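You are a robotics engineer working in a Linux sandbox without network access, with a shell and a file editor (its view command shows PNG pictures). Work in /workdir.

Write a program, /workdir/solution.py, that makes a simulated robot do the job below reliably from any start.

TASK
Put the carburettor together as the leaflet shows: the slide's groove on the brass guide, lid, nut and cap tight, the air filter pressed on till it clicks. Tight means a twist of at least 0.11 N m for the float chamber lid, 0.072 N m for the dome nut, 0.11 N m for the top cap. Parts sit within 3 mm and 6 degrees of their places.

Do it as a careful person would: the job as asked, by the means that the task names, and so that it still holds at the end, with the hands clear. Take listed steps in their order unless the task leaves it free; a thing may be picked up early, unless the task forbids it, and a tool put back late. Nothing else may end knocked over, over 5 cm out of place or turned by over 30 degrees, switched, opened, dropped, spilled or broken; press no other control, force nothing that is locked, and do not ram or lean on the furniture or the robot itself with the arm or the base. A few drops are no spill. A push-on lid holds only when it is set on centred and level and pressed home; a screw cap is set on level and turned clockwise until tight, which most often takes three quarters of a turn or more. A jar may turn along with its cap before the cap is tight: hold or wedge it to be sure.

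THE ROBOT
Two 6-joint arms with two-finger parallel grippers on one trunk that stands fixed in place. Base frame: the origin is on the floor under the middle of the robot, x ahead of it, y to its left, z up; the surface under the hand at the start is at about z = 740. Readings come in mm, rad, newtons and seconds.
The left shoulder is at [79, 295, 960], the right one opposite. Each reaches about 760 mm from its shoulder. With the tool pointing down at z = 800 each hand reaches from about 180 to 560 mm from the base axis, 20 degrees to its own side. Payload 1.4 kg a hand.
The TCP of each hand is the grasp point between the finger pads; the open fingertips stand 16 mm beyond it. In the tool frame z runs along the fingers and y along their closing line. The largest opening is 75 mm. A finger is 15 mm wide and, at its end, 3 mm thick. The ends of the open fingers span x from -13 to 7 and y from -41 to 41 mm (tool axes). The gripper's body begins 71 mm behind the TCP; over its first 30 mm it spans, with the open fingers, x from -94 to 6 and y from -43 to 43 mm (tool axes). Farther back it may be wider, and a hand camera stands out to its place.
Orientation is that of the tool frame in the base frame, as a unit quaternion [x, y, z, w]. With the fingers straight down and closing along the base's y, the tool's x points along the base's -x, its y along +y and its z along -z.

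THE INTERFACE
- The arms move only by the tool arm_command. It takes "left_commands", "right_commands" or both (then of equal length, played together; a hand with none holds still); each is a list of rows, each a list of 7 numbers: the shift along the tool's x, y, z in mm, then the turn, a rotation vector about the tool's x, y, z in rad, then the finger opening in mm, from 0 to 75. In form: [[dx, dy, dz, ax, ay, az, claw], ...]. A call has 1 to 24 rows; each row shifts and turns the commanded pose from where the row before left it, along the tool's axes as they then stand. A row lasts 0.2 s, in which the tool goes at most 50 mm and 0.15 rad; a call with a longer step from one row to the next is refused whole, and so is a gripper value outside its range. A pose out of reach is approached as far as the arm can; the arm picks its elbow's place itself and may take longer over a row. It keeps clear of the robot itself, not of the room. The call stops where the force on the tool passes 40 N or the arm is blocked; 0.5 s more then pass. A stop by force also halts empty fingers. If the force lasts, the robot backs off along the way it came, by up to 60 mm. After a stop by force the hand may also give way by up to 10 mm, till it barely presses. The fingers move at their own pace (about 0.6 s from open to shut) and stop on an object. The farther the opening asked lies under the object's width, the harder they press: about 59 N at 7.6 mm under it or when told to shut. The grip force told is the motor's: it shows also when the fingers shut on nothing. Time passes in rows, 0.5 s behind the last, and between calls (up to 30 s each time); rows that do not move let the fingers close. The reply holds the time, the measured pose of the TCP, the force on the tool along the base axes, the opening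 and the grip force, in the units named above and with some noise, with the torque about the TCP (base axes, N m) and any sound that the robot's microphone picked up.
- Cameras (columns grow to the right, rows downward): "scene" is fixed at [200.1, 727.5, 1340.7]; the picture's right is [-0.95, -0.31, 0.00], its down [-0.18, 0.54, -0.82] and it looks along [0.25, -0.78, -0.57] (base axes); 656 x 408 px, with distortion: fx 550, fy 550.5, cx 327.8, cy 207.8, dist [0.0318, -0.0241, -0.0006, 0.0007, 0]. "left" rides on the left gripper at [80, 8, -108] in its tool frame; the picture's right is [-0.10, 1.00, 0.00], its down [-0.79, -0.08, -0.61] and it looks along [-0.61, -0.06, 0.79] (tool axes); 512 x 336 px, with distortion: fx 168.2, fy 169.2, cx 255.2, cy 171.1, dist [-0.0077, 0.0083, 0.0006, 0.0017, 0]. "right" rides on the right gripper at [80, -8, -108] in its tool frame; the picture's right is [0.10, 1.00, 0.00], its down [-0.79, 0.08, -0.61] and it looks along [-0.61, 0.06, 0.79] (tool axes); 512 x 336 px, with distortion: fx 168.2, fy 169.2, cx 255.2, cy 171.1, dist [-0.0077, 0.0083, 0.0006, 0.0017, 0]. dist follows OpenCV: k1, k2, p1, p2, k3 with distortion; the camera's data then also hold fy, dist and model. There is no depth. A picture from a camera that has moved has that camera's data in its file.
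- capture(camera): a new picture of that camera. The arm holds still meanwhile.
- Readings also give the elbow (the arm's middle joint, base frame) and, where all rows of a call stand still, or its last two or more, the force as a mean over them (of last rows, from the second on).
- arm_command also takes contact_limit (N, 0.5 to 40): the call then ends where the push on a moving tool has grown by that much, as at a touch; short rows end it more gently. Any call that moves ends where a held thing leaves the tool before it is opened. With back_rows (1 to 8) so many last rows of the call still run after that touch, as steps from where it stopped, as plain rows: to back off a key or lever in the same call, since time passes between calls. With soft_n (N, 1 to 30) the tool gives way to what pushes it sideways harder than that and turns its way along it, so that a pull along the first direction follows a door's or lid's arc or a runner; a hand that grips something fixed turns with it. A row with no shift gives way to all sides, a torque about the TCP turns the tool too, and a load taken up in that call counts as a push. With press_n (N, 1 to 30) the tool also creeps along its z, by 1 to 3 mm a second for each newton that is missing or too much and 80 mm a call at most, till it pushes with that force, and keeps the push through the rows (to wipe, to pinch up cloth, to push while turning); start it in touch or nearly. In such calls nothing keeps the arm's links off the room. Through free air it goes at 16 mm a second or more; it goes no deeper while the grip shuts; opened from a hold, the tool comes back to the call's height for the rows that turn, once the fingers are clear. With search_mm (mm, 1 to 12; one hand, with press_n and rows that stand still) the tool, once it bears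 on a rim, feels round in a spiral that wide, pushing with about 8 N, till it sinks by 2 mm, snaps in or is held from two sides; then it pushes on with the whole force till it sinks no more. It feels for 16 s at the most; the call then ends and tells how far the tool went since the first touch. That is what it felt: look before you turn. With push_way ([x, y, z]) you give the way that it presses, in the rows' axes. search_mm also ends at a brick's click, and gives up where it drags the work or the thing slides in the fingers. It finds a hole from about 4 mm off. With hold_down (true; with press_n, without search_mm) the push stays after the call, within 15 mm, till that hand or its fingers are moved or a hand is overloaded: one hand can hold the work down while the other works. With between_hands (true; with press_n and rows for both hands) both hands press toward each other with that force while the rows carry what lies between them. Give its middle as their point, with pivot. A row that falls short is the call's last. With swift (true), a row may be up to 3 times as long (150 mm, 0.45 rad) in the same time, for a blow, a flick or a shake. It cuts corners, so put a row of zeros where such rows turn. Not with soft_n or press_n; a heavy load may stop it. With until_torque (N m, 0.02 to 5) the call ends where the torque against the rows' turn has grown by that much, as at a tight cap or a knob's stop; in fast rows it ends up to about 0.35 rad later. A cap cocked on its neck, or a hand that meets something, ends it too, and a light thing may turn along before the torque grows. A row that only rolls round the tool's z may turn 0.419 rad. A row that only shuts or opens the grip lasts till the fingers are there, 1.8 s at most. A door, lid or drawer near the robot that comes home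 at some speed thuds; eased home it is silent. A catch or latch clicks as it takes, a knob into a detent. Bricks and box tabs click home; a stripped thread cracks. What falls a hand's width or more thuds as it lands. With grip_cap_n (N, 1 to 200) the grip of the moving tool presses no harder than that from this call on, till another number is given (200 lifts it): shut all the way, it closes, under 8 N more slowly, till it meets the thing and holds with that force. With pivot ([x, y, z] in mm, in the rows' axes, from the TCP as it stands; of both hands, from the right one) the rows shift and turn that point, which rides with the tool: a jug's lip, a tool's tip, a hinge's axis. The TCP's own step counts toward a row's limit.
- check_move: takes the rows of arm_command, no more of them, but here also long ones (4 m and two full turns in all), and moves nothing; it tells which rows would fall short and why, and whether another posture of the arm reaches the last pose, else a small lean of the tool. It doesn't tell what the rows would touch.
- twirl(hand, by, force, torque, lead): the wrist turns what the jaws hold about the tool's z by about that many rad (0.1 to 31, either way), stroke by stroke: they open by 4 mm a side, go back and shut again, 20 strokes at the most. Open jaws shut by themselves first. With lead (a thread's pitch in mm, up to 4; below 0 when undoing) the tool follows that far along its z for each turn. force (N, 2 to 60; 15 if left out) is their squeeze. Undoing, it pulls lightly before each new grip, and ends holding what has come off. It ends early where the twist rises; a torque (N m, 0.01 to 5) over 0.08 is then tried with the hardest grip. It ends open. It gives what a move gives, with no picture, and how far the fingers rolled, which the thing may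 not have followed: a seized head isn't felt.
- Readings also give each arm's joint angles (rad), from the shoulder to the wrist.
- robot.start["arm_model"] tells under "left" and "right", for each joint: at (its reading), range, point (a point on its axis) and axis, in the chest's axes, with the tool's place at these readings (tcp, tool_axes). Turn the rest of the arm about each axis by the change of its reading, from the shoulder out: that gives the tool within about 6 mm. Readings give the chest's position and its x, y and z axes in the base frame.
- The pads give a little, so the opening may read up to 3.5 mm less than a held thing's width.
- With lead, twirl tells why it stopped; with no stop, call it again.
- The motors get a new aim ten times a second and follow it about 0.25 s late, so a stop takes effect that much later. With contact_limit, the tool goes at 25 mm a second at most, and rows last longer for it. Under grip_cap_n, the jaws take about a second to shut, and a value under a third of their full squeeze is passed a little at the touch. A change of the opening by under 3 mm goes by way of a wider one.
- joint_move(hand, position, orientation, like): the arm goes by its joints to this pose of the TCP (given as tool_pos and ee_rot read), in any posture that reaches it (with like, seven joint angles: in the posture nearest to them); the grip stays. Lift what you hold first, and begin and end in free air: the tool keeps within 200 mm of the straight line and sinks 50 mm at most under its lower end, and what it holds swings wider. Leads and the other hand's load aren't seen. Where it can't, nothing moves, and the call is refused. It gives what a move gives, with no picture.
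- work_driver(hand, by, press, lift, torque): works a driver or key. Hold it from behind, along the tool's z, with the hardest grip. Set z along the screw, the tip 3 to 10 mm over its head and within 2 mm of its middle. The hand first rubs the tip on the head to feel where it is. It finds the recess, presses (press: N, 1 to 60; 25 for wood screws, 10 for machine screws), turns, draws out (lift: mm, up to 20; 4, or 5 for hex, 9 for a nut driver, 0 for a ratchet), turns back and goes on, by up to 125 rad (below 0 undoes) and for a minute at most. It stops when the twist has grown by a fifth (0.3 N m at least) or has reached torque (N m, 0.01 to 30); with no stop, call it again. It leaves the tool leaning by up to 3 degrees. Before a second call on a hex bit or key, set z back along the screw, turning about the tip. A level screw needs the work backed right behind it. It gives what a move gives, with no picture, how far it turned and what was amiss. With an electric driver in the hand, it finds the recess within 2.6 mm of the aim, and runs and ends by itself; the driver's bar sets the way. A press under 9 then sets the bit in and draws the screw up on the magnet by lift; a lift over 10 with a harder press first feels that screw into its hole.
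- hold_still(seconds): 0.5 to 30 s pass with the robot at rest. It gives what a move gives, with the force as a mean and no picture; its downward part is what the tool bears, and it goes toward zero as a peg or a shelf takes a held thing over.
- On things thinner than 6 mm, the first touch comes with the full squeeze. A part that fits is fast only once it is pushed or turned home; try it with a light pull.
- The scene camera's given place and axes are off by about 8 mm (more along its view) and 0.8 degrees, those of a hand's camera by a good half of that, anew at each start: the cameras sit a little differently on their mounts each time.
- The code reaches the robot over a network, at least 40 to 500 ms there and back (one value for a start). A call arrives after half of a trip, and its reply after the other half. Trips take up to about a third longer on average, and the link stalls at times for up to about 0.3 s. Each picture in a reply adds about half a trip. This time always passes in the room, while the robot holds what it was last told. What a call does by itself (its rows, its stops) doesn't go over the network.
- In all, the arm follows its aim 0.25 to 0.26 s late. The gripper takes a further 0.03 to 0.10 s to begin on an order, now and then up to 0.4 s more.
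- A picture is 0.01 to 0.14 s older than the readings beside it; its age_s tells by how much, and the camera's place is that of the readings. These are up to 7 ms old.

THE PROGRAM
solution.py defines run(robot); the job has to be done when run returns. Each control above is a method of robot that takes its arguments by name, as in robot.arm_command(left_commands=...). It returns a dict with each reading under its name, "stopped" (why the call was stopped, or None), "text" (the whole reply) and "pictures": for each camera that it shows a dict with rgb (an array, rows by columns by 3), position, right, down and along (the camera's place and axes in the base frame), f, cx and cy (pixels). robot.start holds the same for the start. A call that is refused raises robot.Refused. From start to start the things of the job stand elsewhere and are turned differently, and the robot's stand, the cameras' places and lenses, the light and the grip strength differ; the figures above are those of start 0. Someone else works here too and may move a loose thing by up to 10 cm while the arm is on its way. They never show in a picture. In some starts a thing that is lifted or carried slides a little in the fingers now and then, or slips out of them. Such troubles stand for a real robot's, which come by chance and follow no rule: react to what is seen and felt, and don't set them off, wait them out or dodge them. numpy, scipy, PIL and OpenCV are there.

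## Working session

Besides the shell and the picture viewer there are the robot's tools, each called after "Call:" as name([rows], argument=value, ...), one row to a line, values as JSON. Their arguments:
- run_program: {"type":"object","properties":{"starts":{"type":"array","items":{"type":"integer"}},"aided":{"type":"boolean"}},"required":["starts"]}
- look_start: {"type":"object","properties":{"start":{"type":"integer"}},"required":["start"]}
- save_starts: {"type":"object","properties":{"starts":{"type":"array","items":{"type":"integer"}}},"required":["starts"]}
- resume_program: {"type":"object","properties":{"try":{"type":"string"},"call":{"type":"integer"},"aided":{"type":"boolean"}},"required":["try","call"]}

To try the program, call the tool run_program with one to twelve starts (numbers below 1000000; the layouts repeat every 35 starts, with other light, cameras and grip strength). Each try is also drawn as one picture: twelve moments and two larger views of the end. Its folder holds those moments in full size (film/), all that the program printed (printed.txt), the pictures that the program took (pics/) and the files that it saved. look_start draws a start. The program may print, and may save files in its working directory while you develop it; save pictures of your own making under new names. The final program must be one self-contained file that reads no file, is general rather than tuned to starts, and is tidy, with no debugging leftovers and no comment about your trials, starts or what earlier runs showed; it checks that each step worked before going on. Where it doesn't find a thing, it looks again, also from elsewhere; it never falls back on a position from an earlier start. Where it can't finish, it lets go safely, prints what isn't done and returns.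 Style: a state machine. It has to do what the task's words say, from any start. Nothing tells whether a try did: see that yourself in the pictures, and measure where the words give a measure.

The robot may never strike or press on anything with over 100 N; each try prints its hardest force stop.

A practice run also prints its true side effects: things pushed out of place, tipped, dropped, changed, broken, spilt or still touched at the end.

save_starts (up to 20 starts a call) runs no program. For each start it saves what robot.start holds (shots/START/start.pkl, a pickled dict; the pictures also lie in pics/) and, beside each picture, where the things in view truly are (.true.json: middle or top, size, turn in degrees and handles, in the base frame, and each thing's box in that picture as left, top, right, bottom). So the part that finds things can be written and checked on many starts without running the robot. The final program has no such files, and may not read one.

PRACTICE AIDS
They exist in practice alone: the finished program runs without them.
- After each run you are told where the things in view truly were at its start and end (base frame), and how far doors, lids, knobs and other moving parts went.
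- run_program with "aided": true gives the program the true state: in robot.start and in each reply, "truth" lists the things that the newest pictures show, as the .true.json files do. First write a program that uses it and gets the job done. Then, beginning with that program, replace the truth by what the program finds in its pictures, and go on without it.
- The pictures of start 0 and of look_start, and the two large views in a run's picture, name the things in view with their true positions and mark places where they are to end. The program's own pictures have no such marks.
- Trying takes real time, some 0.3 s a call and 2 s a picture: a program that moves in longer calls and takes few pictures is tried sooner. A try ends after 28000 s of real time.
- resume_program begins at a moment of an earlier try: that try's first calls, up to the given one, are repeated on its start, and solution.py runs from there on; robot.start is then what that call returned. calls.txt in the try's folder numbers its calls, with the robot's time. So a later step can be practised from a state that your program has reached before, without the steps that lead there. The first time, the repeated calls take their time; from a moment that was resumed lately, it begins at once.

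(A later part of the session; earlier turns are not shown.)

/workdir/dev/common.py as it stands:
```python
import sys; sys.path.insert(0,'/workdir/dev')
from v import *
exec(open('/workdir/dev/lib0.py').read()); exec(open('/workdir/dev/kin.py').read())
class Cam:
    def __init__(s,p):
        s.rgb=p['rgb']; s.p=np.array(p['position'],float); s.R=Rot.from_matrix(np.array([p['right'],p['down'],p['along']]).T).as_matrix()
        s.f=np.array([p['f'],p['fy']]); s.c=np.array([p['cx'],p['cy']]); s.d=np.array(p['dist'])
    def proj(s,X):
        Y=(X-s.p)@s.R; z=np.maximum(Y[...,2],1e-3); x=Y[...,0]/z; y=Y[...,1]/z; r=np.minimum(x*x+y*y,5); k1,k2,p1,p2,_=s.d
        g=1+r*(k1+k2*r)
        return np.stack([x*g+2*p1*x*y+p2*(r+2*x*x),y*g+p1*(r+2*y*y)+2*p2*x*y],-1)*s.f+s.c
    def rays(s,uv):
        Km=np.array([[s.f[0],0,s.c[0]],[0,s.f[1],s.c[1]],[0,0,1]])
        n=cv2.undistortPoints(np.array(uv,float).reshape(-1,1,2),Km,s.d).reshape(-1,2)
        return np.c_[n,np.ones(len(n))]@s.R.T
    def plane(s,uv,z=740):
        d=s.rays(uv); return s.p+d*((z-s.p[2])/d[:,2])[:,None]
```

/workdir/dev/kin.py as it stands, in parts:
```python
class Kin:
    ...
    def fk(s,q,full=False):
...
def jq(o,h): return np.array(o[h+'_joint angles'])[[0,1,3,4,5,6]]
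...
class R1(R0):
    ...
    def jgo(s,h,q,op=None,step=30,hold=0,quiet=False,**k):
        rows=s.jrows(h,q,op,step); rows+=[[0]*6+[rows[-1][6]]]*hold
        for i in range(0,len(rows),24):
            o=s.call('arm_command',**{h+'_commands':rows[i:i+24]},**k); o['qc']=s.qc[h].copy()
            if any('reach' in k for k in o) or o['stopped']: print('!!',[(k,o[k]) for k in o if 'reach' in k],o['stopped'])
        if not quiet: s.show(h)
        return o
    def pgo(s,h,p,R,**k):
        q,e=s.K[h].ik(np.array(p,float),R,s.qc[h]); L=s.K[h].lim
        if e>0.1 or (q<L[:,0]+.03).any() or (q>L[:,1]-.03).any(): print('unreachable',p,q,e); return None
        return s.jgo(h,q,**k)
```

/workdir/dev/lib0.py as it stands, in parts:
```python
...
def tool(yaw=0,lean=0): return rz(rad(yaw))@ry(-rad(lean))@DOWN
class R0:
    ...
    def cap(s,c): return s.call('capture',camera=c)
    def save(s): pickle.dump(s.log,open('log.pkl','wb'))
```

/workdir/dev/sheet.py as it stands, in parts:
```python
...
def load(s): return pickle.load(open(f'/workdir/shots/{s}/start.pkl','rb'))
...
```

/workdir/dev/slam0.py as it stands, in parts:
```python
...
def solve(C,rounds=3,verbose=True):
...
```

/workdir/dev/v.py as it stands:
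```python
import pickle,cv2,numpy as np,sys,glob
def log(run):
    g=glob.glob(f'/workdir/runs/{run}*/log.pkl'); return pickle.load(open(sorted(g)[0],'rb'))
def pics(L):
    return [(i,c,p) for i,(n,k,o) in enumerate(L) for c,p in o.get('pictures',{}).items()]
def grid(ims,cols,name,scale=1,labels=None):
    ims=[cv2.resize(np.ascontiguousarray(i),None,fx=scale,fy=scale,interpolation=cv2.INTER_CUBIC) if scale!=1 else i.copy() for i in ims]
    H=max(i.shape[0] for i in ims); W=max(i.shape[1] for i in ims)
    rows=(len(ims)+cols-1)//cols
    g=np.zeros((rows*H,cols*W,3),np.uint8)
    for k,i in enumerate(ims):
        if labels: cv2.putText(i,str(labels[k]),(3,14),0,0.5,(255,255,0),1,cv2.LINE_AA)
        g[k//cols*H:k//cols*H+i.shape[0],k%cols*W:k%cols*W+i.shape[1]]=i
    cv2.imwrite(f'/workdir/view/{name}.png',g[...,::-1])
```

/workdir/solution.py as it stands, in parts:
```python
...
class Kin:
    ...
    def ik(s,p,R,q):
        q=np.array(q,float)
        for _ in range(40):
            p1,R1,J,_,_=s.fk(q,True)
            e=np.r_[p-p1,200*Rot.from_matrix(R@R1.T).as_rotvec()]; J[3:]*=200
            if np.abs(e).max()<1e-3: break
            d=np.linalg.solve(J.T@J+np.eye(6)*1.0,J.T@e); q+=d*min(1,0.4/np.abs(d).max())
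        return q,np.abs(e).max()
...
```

```bash
cd /workdir; cat > dev/t3.py <<'E'
exec(open('/workdir/dev/common.py').read())
from scipy.optimize import least_squares
L=log('005'); K=Kin(L[0][2],'left')
M=[o for n,k,o in L[2:] if n=='arm_command' and np.abs(jq(o,'left')-o['qc']).max()<.05]
E=np.array([o['qc']-jq(o,'left') for o in M]); W=np.array([np.r_[o['left_ft_force'],o['left_ft_torque']] for o in M])
Js=[]
for o in M:
    J=K.fk(jq(o,'left'),True)[2]; J[:3]/=1000; Js.append(J)
def m1(tau,J,l): return np.linalg.solve(J@J.T+l*l*np.eye(6),J@tau)
def m2(tau,J,l):
    F=np.linalg.solve(J[:3]@J[:3].T+l*l*np.eye(3),J[:3]@tau); return np.r_[F,np.linalg.lstsq(J[3:].T,tau-J[:3].T@F,rcond=None)[0]]
def m3(tau,J,l):
    F=np.linalg.solve(J[:3]@J[:3].T+l*l*np.eye(3),J[:3]@tau); return np.r_[F,np.linalg.lstsq(J[3:].T,tau,rcond=None)[0]]
for m in(m1,m2,m3):
    def res(x): return np.array([(m(-x[:6]*e+x[7:],J,x[6])-w)/[.5,.5,.5,.03,.03,.03] for e,J,w in zip(E,Js,W)]).ravel()
    s=least_squares(res,np.r_[80,80,80,10,10,10,.05,np.zeros(6)],loss='soft_l1'); print(m.__name__,s.x,s.fun.reshape(-1,6).std(0))
A=np.c_[E[:126],np.ones(126)]; print(np.linalg.lstsq(A,W[:126],rcond=None)[0].T, (W[:126]-A@np.linalg.lstsq(A,W[:126],rcond=None)[0]).std(0)); print(np.linalg.inv(Js[5].T))
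E
python3 dev/t3.py
cat >> dev/common.py <<'E'
def upright(c,X,half=30,px=8,hz=None):
    X=np.array(X,float); a=X-c.p; d=np.linalg.norm(a); a/=d; r=np.cross(a,[0,0,1.]); r/=np.linalg.norm(r); dn=np.cross(a,r); hz=hz or half
    u,v=np.meshgrid(np.arange(-half*px,half*px)/px,np.arange(-hz*px,hz*px)/px)
    uv=c.proj(X+u[...,None]*r+v[...,None]*dn).astype(np.float32)
    im=cv2.remap(c.rgb,uv[...,0],uv[...,1],cv2.INTER_CUBIC); im=np.clip(255*(im/255.)**.7*1.1,0,255).astype(np.uint8)
    def pr(P):
        Y=np.array(P)-c.p; return np.stack([Y@r,Y@dn],-1)/(Y@a)[...,None]*d*px+[half*px,hz*px]
    return im,pr
def draw(im,pts,col=(0,255,255)):
    for p in np.reshape(pts,(-1,2)):
        if np.isfinite(p).all() and np.abs(p).max()<1e4: cv2.circle(im,tuple(int(v) for v in np.round(p*16)),10,col,-1,cv2.LINE_AA,4)
def circ(c,r,ax=2,n=48):
    t=np.arange(n)*2*np.pi/n; P=np.zeros((n,3)); P[:,(ax+1)%3]=r*np.cos(t); P[:,(ax+2)%3]=r*np.sin(t); return P+c
E
python3 - <<'E'
exec(open('dev/common.py').read())
L=log('005'); D=pickle.load(open('/workdir/dev/poses005.pkl','rb')); C=[]
for i,p,R in D[25:]:
    c=Cam(L[i][2]['pictures']['left']); c.p,c.R=p,R; c.i=i; C.append(c)
X=np.array([416,129,778.])+[-3,8,0]
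def vis(c,X):
    u=c.proj(X); return 25<u[1]<140 and 30<u[0]<480
S=sorted([c for c in C if vis(c,X)],key=lambda c:np.linalg.norm(c.p-X))[:6]
grid([upright(c,X,60,5)[0] for c in S],3,'a',1,[f'{c.i} {(c.p-X).round()}' for c in S])
E
```

```text
m1 [   206.59   -202.84    192.85   3518.65   3634.7    2890.79     24.74      3.02   9228.61 -12415.22   3200.44      0.09     -5.54] [11.24  7.29  3.17  1.    1.09  0.79]
m2 [  0.24  32.89 271.26  27.29   6.83   7.66   0.24  -0.02   0.63  -3.84  -0.44   0.01  -0.01] [6.55 4.73 1.55 1.73 2.47 2.02]
m3 [75.69 66.66 78.63  9.45  6.15  9.63  0.01 -0.26  0.93 -4.46  2.17  0.01 -0.02] [ 7.12  4.82  5.81  7.83 11.87  7.03]
[[  96.81 -158.62  255.86   21.29  -60.92   45.49    2.11]
 [  32.22  111.21 -176.07  -21.26   37.79  -13.9    -1.28]
 [  -7.03   65.13   97.15  -10.54   -8.11    0.96    0.25]
 [   2.68    0.11    0.06   -3.11   -5.19    0.81    0.02]
 [  -0.33    0.18    0.17   -4.23    2.57    1.34    0.02]
 [  -0.45   -0.31    0.58   -0.15   -0.27   -4.54   -0.02]] [1.89 1.38 0.62 0.03 0.03 0.02]
[[-1.32  3.32 -5.74  2.42 -0.09 -1.32]
 [-1.82 -2.41  4.17 -1.76 -0.12 -1.81]
 [ 0.   -1.12 -2.18  3.29  0.   -0.  ]
 [ 0.31  0.59 -0.99  0.99  0.83  0.25]
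 [-0.22  0.84 -1.33  1.31 -0.6  -0.18]
 [-0.07 -0.04  0.07 -0.03  0.06  0.93]]
```

View /workdir/view/a.png

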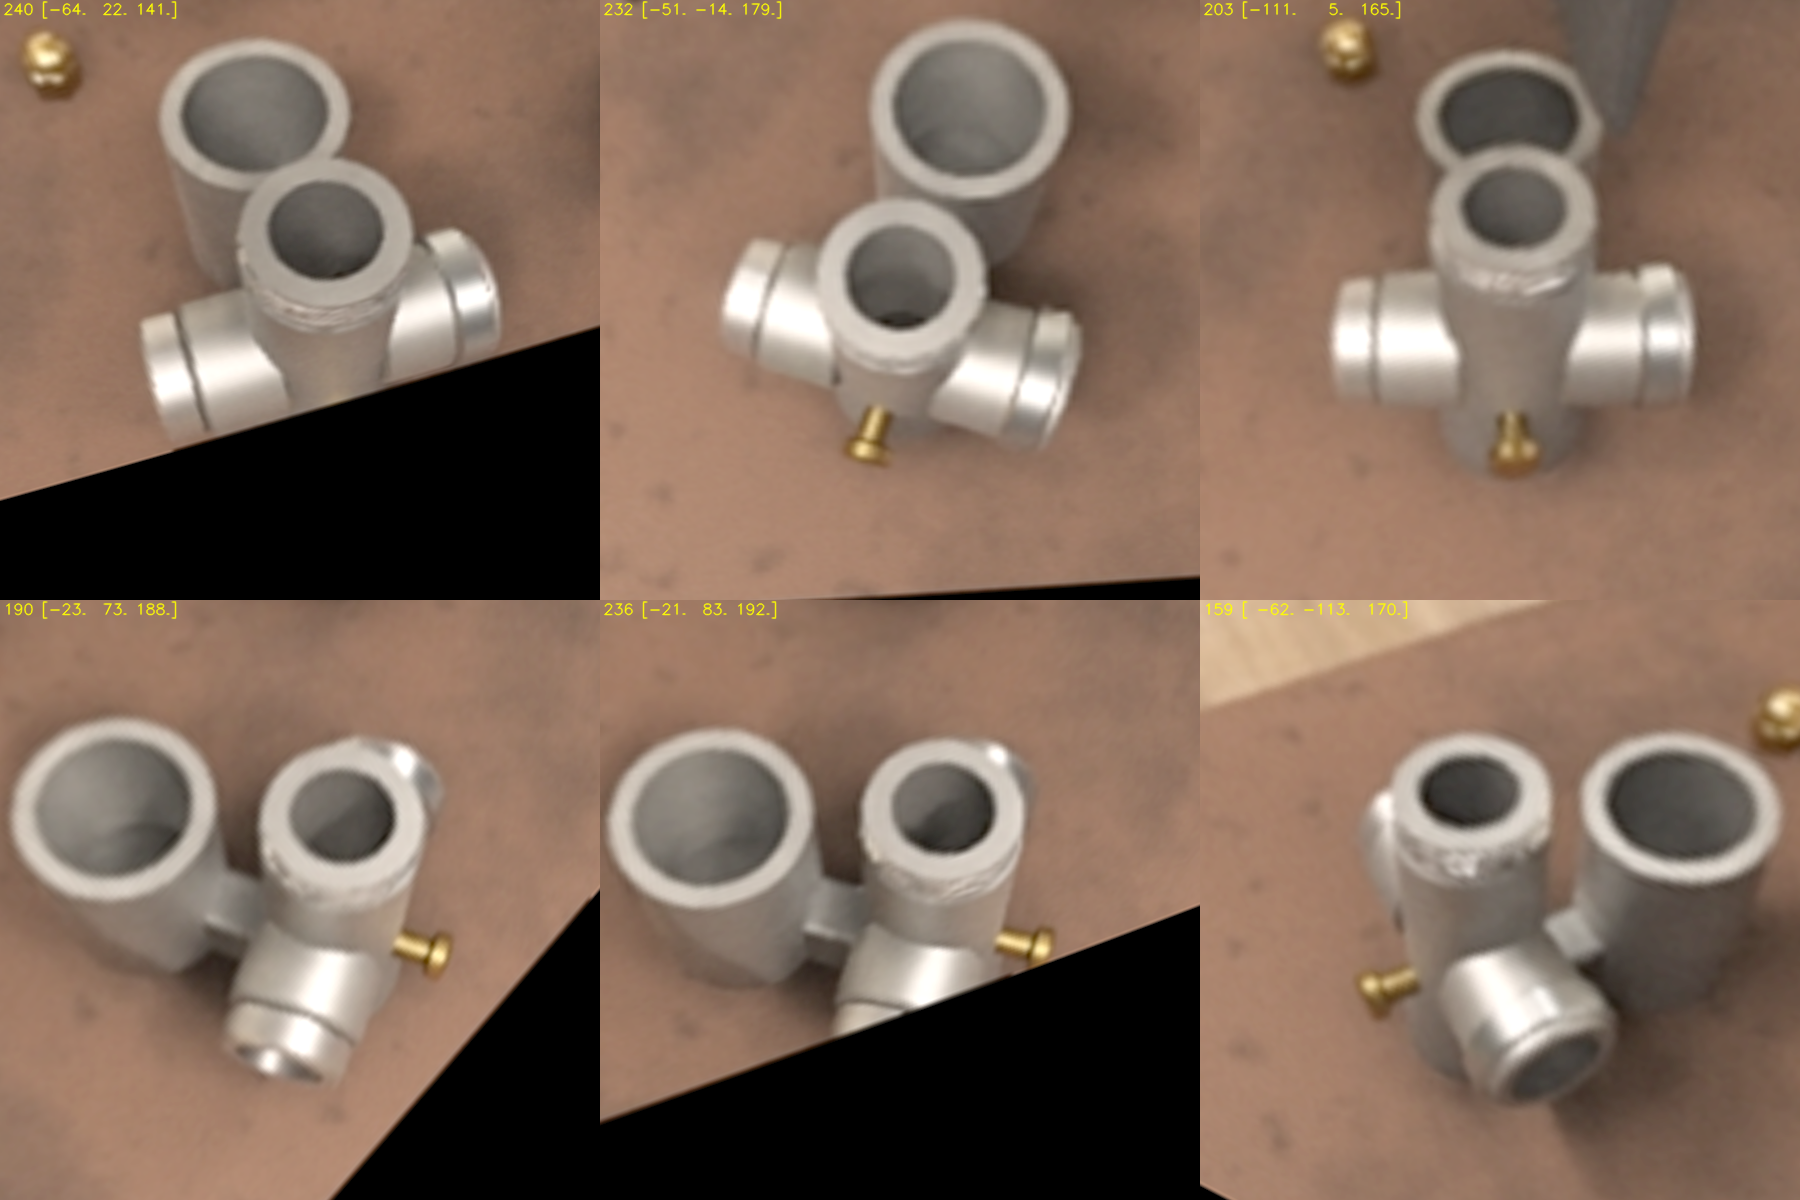

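```bash
cd /workdir
cat > dev/e3.py <<'E'
def run(robot):
    r=R1(robot)
    def shot(h,p,R):
        if r.pgo(h,p,R,quiet=True,hold=2) is not None: r.cap(h)
    def campose(cam,R,h): return np.array(cam)-R@[80,8 if h=='left' else -8,-108]
    try:
        r.pgo('right',[300,-330,1000],tool(0))
        r.pgo('left',[400,60,900],tool(-20))
        for p,y,l in [([400,60,860],-20,0),([340,0,860],-40,0),([340,150,860],0,0),([450,130,860],-20,0),([450,0,860],-30,10),([330,100,860],-80,0)]: shot('left',p,tool(y,l))
        # straight down the tower from several sides
        for dx,dy,y in [(0,0,0),(12,0,0),(-14,0,0),(0,14,0),(0,-14,0)]:
            R=tool(y,-8); shot('left',campose([398+dx,129+dy,935],R,'left'),R)
        r.pgo('left',[400,100,900],tool(-20))
        # low side views
        for cam,y,l in [([300,129,830],0,40),([330,230,830],-45,40),([400,250,830],-85,35),([300,40,830],20,40),([200,62,815],0,30),([215,-10,810],-20,30),([225,170,800],0,30),([310,-40,815],-15,40),([440,-60,815],-25,45),([450,-10,815],-10,45),([445,185,800],-5,45),([350,10,810],0,45)]:
            R=tool(y,l); p=campose(cam,R,'left'); up=np.array([0,0,80])
            if r.pgo('left',p+up,R,quiet=True) is None: continue
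            shot('left',p,R); r.pgo('left',p+up,R,quiet=True)
        r.pgo('left',[400,60,920],tool(-20))
        for cam,y,l in [([560,60,900],0,45),([560,0,880],-10,45),([570,130,930],0,50)]:
            R=tool(y,l); shot('left',campose(cam,R,'left')-[60,0,0],R)
        r.pgo('left',[400,60,920],tool(-20)); r.pgo('left',[400,60,860],tool(-20))
        for op in (75,50,30,15,0): r.jgo('left',r.qc['left'],op=op,hold=3); r.cap('left')
        q0=r.qc['left'].copy()
        for j in (1,2,3,4):
            q=r.qc['left'].copy(); q[j]-=.05; r.jgo('left',q,quiet=True); q[j]+=.075; r.jgo('left',q,quiet=True); out=[]
            for k in range(14):
                q[j]+=.002; o=r.jgo('left',q,quiet=True); out.append(jq(o,'left')[j])
            print(j,np.diff(out)*1000); r.jgo('left',q0,quiet=True)
    finally: r.save()
E
cat dev/lib0.py dev/kin.py dev/e3.py > solution.py
```

```text
(no output)
```

Call:
run_program(starts=[0])

```text
start 0: the program ran to its end; ended at 203 s after 160 calls; force stops 0; side effects: none; picture: runs/006_start0/film.png
truly, at the start (base frame, mm): carburettor body middle [416.0, 129.0, 778.0], turned 180.0 degrees; brass float middle [384.0, -61.0, 758.0], turned 13.0 degrees; fuel union middle [295.0, 170.0, 745.0], turned 158.0 degrees; throttle slide middle [287.0, -36.0, 757.0], turned 119.0 degrees; slide spring middle [496.0, -111.0, 755.0], turned -169.0 degrees; float chamber lid middle [266.0, 62.0, 757.0], turned 159.0 degrees; dome nut middle [509.0, 177.0, 748.0], turned 75.0 degrees; top cap middle [523.0, -29.0, 754.0], turned -26.0 degrees; air filter middle [431.0, 10.0, 754.0], turned -180.0 degrees; sprocket middle [525.0, 390.0, 761.0], turned -70.0 degrees; wheel hub middle [525.0, 555.0, 768.0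], turned -90.0 degrees
truly, at the end (base frame, mm): carburettor body middle [416.0, 129.0, 778.0], turned 180.0 degrees; brass float middle [384.0, -61.0, 758.0], turned 13.0 degrees; fuel union middle [295.0, 170.0, 745.0], turned 158.0 degrees; throttle slide middle [287.0, -36.0, 757.0], turned 119.0 degrees; slide spring middle [496.0, -111.0, 755.0], turned -169.0 degrees; float chamber lid middle [266.0, 62.0, 757.0], turned 159.0 degrees; dome nut middle [509.0, 177.0, 748.0], turned 75.0 degrees; top cap middle [523.0, -29.0, 754.0], turned -26.0 degrees; air filter middle [431.0, 10.0, 754.0], turned -180.0 degrees; carburettor leaflet middle [753.0, 73.0, 873.0], turned -86.0 degrees; sprocket middle [525.0, 390.0, 761.0], turned -70.0 degrees
1 right t 3.8 p [ 309.  -332.5  997.7] err [ 9.  -2.5 -2.3] [-1.49 -0.92 -1.03] F [6.7, 0.9, 2.7] T [-0.15, -0.16, -0.1] op 74.9 0.2 None
2 left t 6.7 p [393.9  67.9 906.2] err [-6.1  7.9  6.2] [ 0.48  0.73 -0.28] F [-10.0, 6.7, -2.3] T [0.11, 0.1, -0.06] op 74.9 0.2 None
26 left t 42.3 p [397.4 101.  892.7] err [-2.6  1.  -7.3] [-0.01  2.56  1.47] F [11.1, -5.2, 2.1] T [-0.05, 0.16, 0.11] op 74.9 0.0 None
76 left t 131.8 p [401.8  57.7 927. ] err [ 1.8 -2.3  7. ] [ 0.05 -2.34  0.3 ] F [-12.5, 7.6, -4.3] T [0.04, -0.17, 0.06] op 74.9 0.1 None
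unreachable [629.53 -30.96 860.2 ] [0.58 1.32 0.34 0.74 1.85 0.29] 7.025844916552501
81 left t 141.2 p [403.8  65.2 902.3] err [  3.8   5.2 -17.7] [ 1.76  0.74 -0.15] F [1.0, 0.5, -3.6] T [0.04, -0.16, -0.07] op 74.9 0.1 None
82 left t 142.5 p [399.6  66.8 862.6] err [-0.4  6.8  2.6] [ 1.72  0.51 -0.15] F [6.4, -3.7, 1.8] T [0.19, 0.03, -0.06] op 74.9 0.1 None
83 left t 143.9 p [402.2  65.  861.9] err [2.2 5.  1.9] [ 1.28  0.01 -0.15] F [7.0, -3.4, 1.7] T [0.18, 0.05, -0.02] op 74.9 0.1 None
85 left t 145.5 p [402.1  64.9 861.9] err [2.1 4.9 1.9] [ 1.28  0.01 -0.17] F [3.3, -1.8, 2.0] T [0.13, 0.02, -0.04] op 50.2 0.2 None
87 left t 147.2 p [400.8  65.3 859.3] err [ 0.8  5.3 -0.7] [ 1.19  0.14 -0.17] F [7.3, -4.6, 2.5] T [0.19, 0.07, -0.03] op 30.0 0.0 None
89 left t 148.9 p [400.9  65.1 859.4] err [ 0.9  5.1 -0.6] [ 1.19  0.14 -0.28] F [-0.6, -0.4, -0.1] T [0.16, -0.02, -0.02] op 14.8 0.2 None
91 left t 150.6 p [400.5  64.8 859.4] err [ 0.5  4.8 -0.6] [ 1.1   0.27 -0.17] F [4.5, -2.6, 0.8] T [0.15, 0.0, -0.02] op 0.0 45.6 None
1 [0. 0. 1. 0. 0. 9. 2. 0. 2. 0. 0. 7. 0.]
2 [ 9. -2.  2. -2.  2.  1.  4.  0.  2.  6.  2.  7. -2.]
3 [ 0.  7.  0. -2.  3.  0.  0.  0.  6.  1.  0. 14.  6.]
4 [0. 0. 5. 4. 0. 0. 0. 3. 0. 3. 4. 2. 3.]
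```

```bash
cd /workdir; cat > dev/t4.py <<'E'
exec(open('/workdir/dev/common.py').read()); exec(open('/workdir/dev/slam0.py').read())
L=log('006'); P=[(i,Cam(p)) for i,c,p in pics(L) if c=='left'][1:]
good,(M,W)=solve([c for i,c in P],2)
pickle.dump([(i,c.p,c.R) for i,c in P],open('/workdir/dev/poses006.pkl','wb'))
grid([c.rgb for i,c in P[6:26]],4,'a',0.95,[i for i,c in P[6:26]])
E
python3 dev/t4.py
```

```text
bad 12 0 0
bad 13 0 3
bad 18 7 7
bad 19 0 0
bad 20 0 0
bad 23 0 0
bad 24 0 0
ba 0.12637412355372668 225.0
ba 0.11663089275238989 250.0
```

View /workdir/view/a.png

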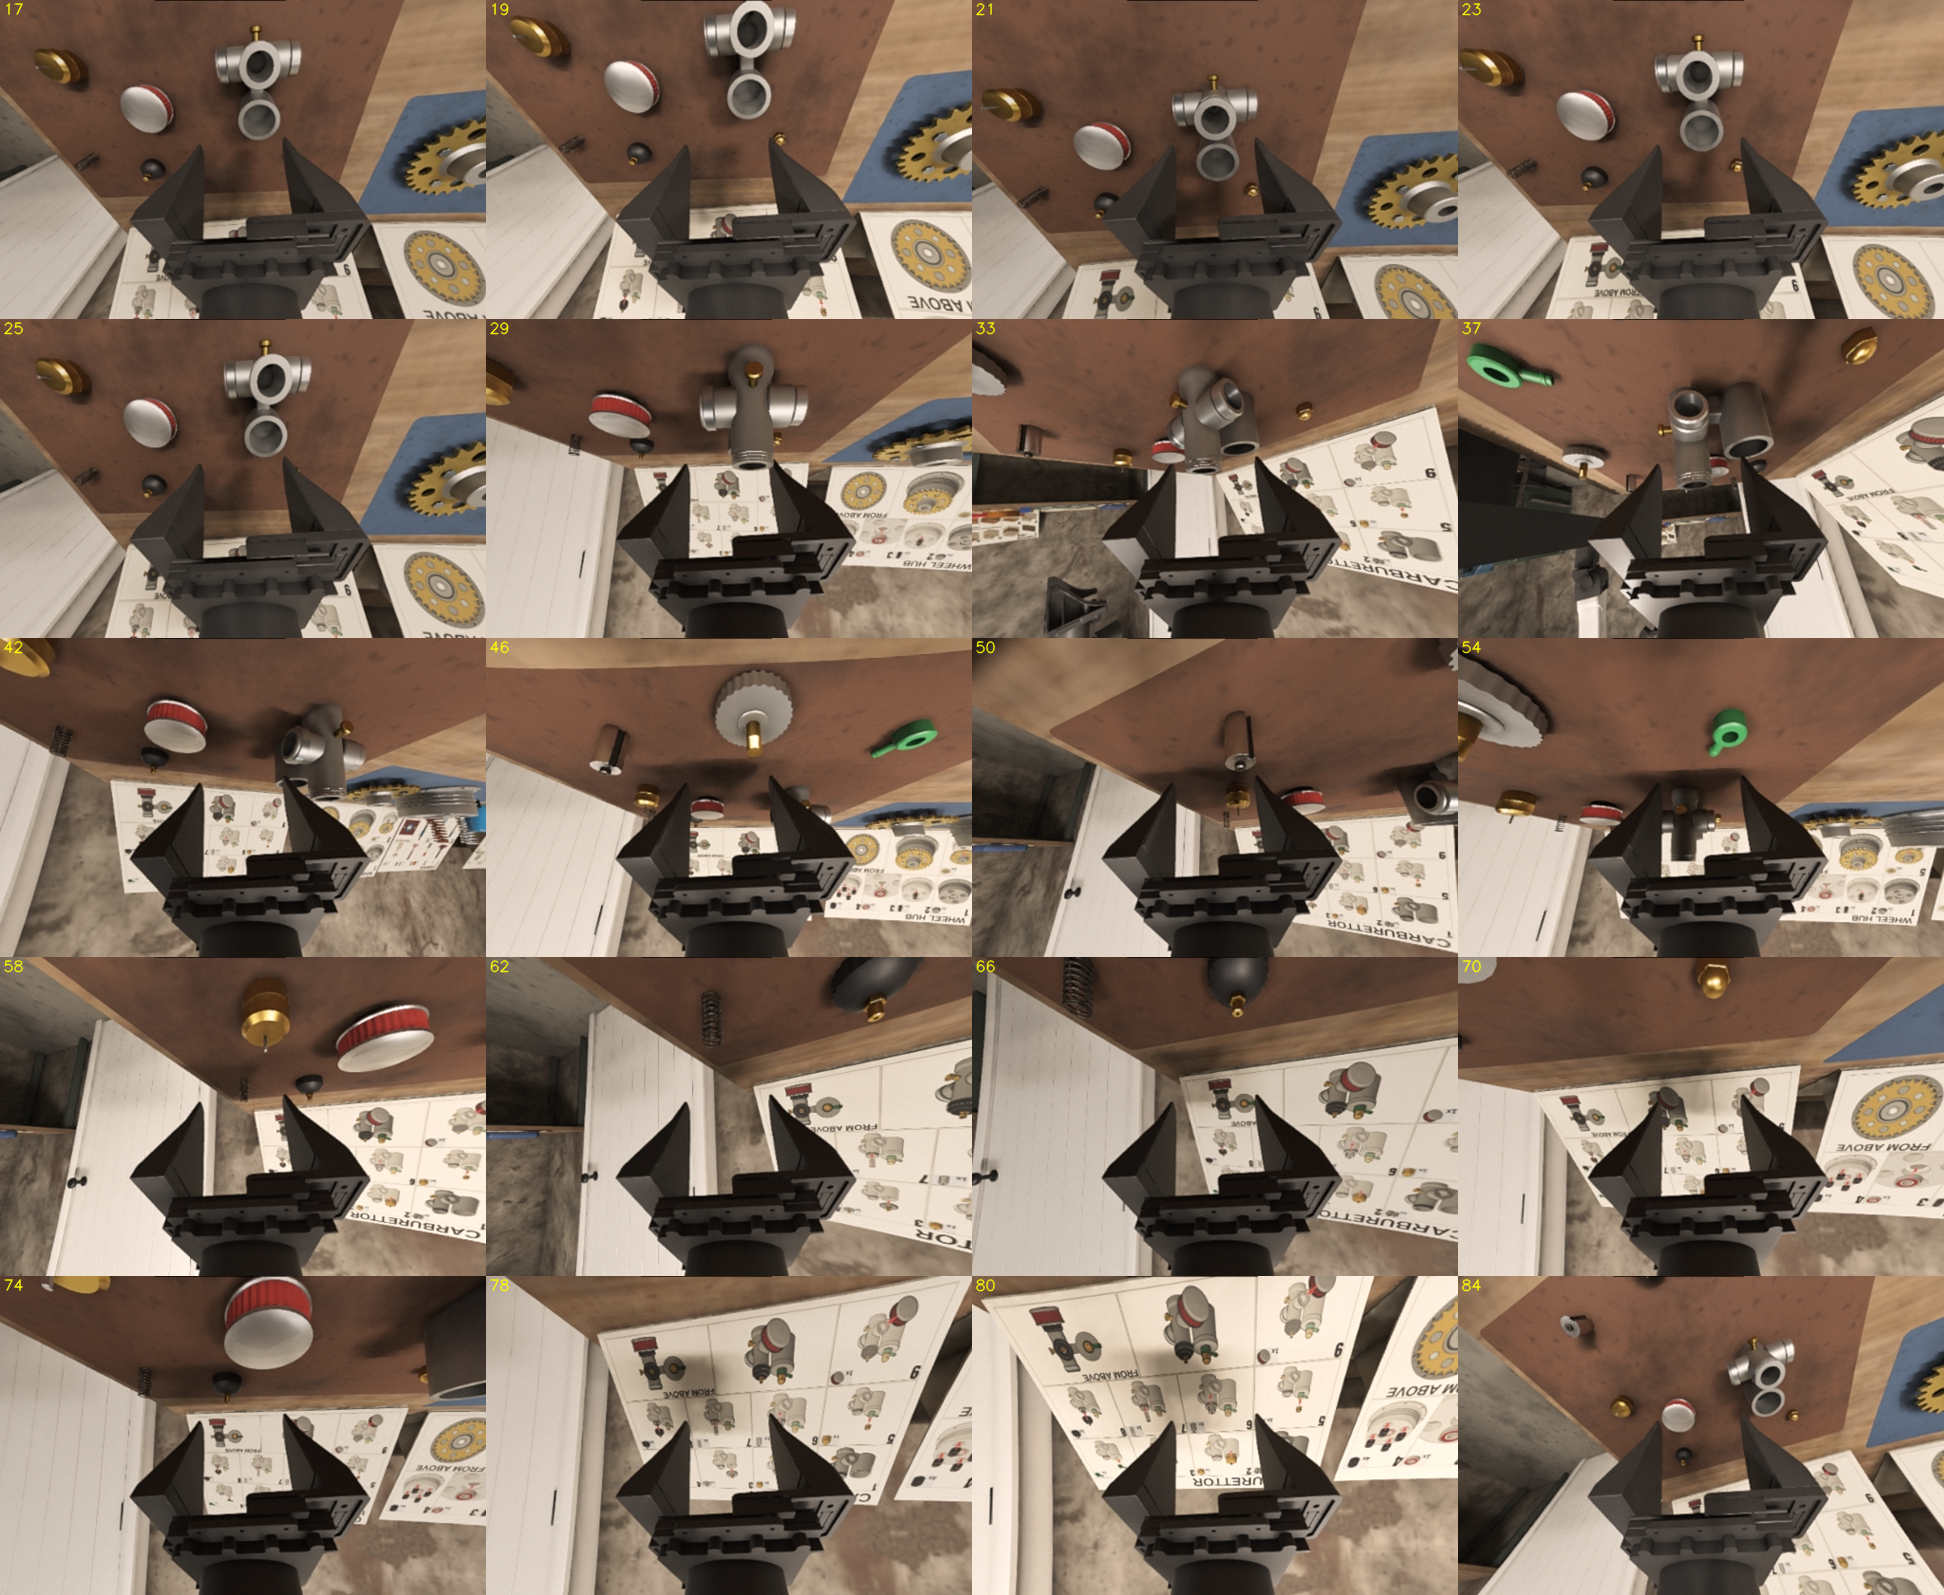

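```bash
cd /workdir; cat > dev/t5.py <<'E'
exec(open('/workdir/dev/common.py').read())
L=log('006'); C={}
for i,p,R in pickle.load(open('/workdir/dev/poses006.pkl','rb')):
    c=Cam(L[i][2]['pictures']['left']); c.p,c.R=p,R; C[i]=c
def at(k,uv,z,half,px):
    c=C[k]; X=c.plane([np.array(uv)/0.95],z)[0]; return upright(c,X,half,px)[0]
if __name__=='__main__':
    grid([at(17,(259,64),816,20,10),at(19,(751-486,30),816,20,10),at(21,(1214-972,117),816,20,10),at(23,(1697-1458,76),816,20,10),at(25,(271,378-319),816,20,10),
     at(46,(610-486,750-638),757,25,8),at(50,(1238-972,742-638),757,25,8),at(46,(754-486,715-638),757,25,8),at(46,(908-486,738-638),745,25,8),at(54,(1728-1458,731-638),745,25,8),
     at(58,(266,1012-957),758,25,8),at(62,(711-486,1018-957),755,25,8),at(37,(1862-1458,347-319),748,25,8),at(74,(268,1322-1276),754,33.33333334,6),at(42,(176,725-638),754,33.33333334,6)],5,'a')
    grid([at(29,(753-486,408-319),778,50,6),at(37,(1712-1458,432-319),778,50,6),at(42,(320,755-638),778,50,6)]+[cv2.resize(C[80].rgb[5:125,a:a+120][::-1,::-1],None,fx=5,fy=5,interpolation=cv2.INTER_CUBIC) for a in(45,170,290)],3,'b')
E
python3 dev/t5.py
```

```text
(no output)
```

View /workdir/view/a.png

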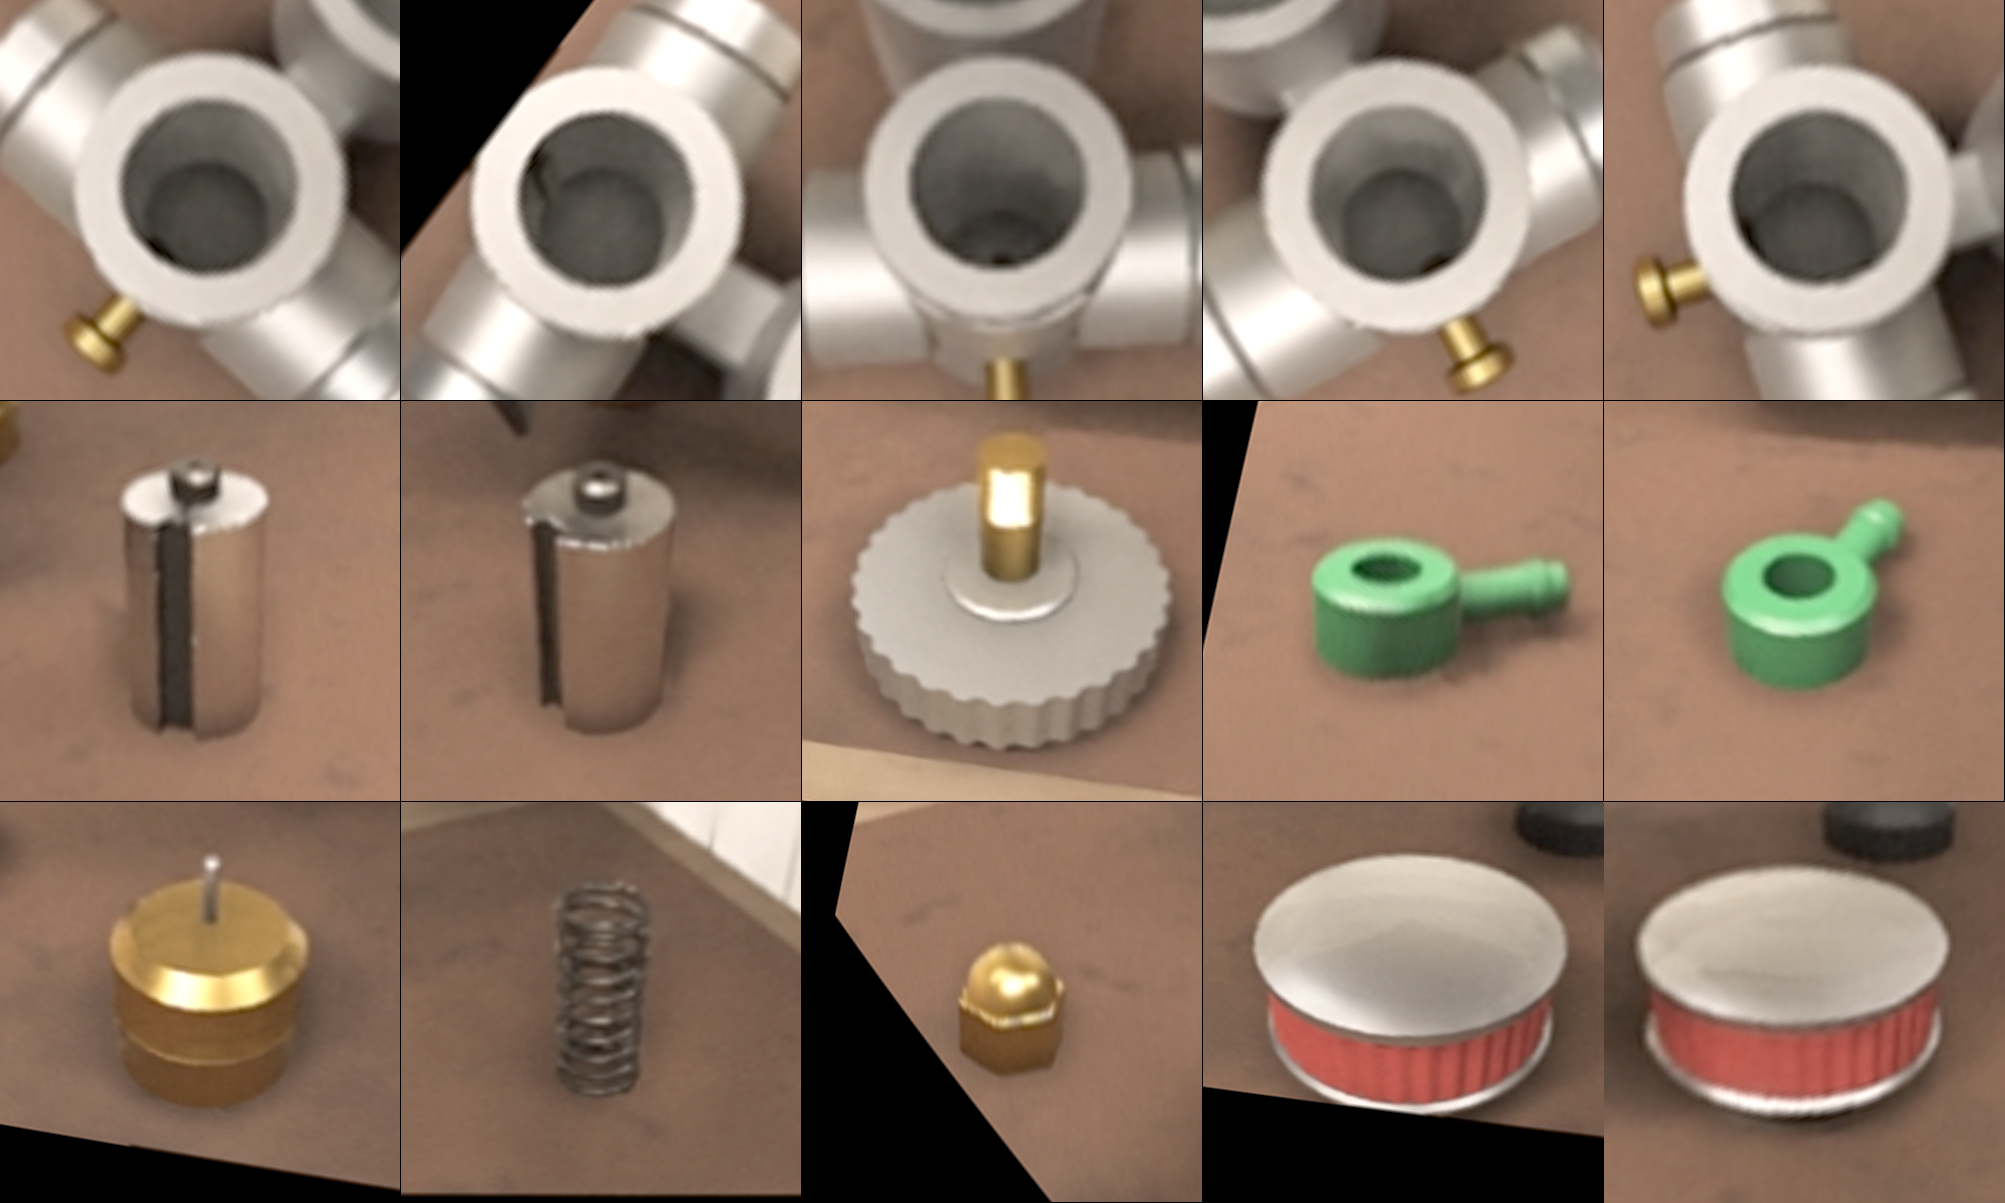

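View /workdir/view/b.png

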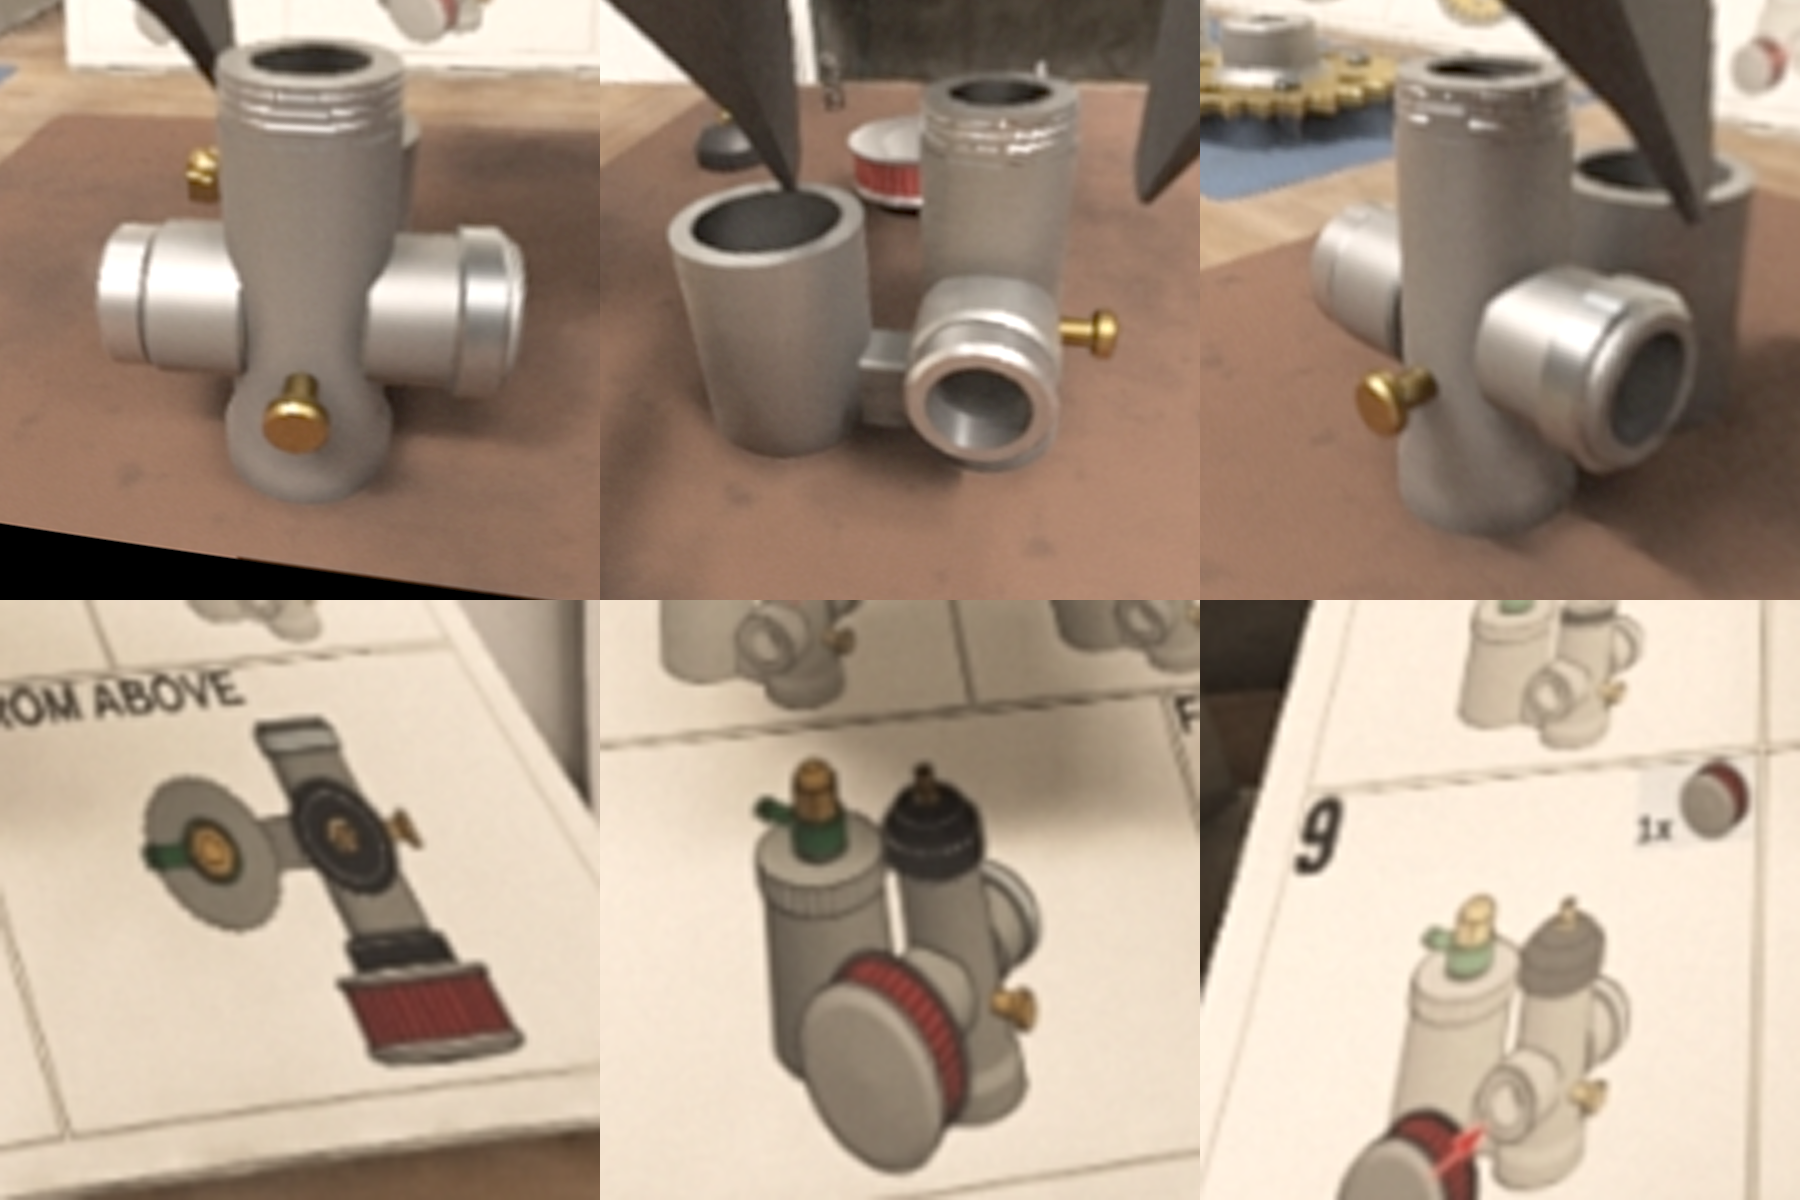

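```bash
cd /workdir
cat > dev/t6.py <<'E'
exec(open('/workdir/dev/common.py').read())
rows=[]
for run in('005','006'):
    L=log(run); K=Kin(L[0][2],'left'); M=[(k,o) for n,k,o in L[2:] if n=='arm_command' and 'left_commands' in k]
    prev=None
    for (k,o),nx in zip(M,M[1:]+[None]):
        if len(k['left_commands'])==24: continue
        q=jq(o,'left')
        if prev is not None:
            pt,Rt,J,P,A=K.fk(q,True); hand=pt+Rt@[-44,0,-130]; ms=[(P[1]+P[2])/2,(P[2]+P[3])/2,P[4],hand]
            tg=[sum(m*np.cross(b-P[j],[0,0,-9.81e-3])@A[j] for m,b,first in zip([1.2,1.0,0.7,0.9],ms,[1,2,3,5]) if j<=first) for j in range(6)]
            rows.append((q-prev,(o['qc']-q)*1000,tg))
        prev=q
D,E,T=map(np.array,zip(*rows))
for j in range(6):
    k=(np.abs(D[:,j])>.012)&(np.abs(E[:,j])<70); s=np.sign(D[k,j]); A=np.c_[1+0*s,T[k,j],s,s*np.abs(T[k,j])]
    x=np.linalg.lstsq(A,E[k,j],rcond=None)[0]; r=E[k,j]-A@x; print(j,k.sum(),x,'rms',r.std().round(1),'tau',T[k,j].min().round(1),T[k,j].max().round(1))
print('reach with a vertical tool: max distance from the arm base, by roll and height')
for z in(750,800,850,880):
    out=[]
    for yaw in(-110,-90,-60,0,60,90,110):
        q=K.q0.copy(); best=[]
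        for d in range(200,620,5):
            q,e=K.ik(np.array([60+d,300,z]),tool(yaw),q)
            if e<.1 and (q>K.lim[:,0]+.06).all() and (q<K.lim[:,1]-.06).all(): best.append(d)
        out.append((best[0],best[-1]) if best else None)
    print(z,out)
E
python3 dev/t6.py
```

```text
0 63 [-1.66  0.    7.79  0.  ] rms 2.8 tau 0.0 0.0
1 95 [11.42 -1.21 15.7   1.2 ] rms 10.8 tau 5.2 14.3
2 105 [-5.18 -0.51 27.67 -1.88] rms 10.3 tau 3.5 6.4
3 108 [ 2.19 -0.2  19.41  7.22] rms 8.2 tau -0.0 1.2
4 76 [ 0.15 -5.43 22.49  3.92] rms 3.5 tau -0.2 0.2
5 85 [  -0.94 7901.27   14.56 5714.43] rms 4.6 tau -0.0 0.0
reach with a vertical tool: max distance from the arm base, by roll and height
750 [(200, 545), (200, 530), (200, 510), (200, 490), (200, 510), (200, 530), (200, 545)]
800 [(200, 540), (200, 525), (200, 505), (200, 485), (200, 505), (200, 525), (200, 540)]
850 [(200, 525), (200, 510), (200, 490), (200, 470), (200, 490), (200, 510), (200, 525)]
880 [(200, 515), (200, 500), (200, 475), (200, 455), (200, 475), (200, 500), (200, 515)]
```

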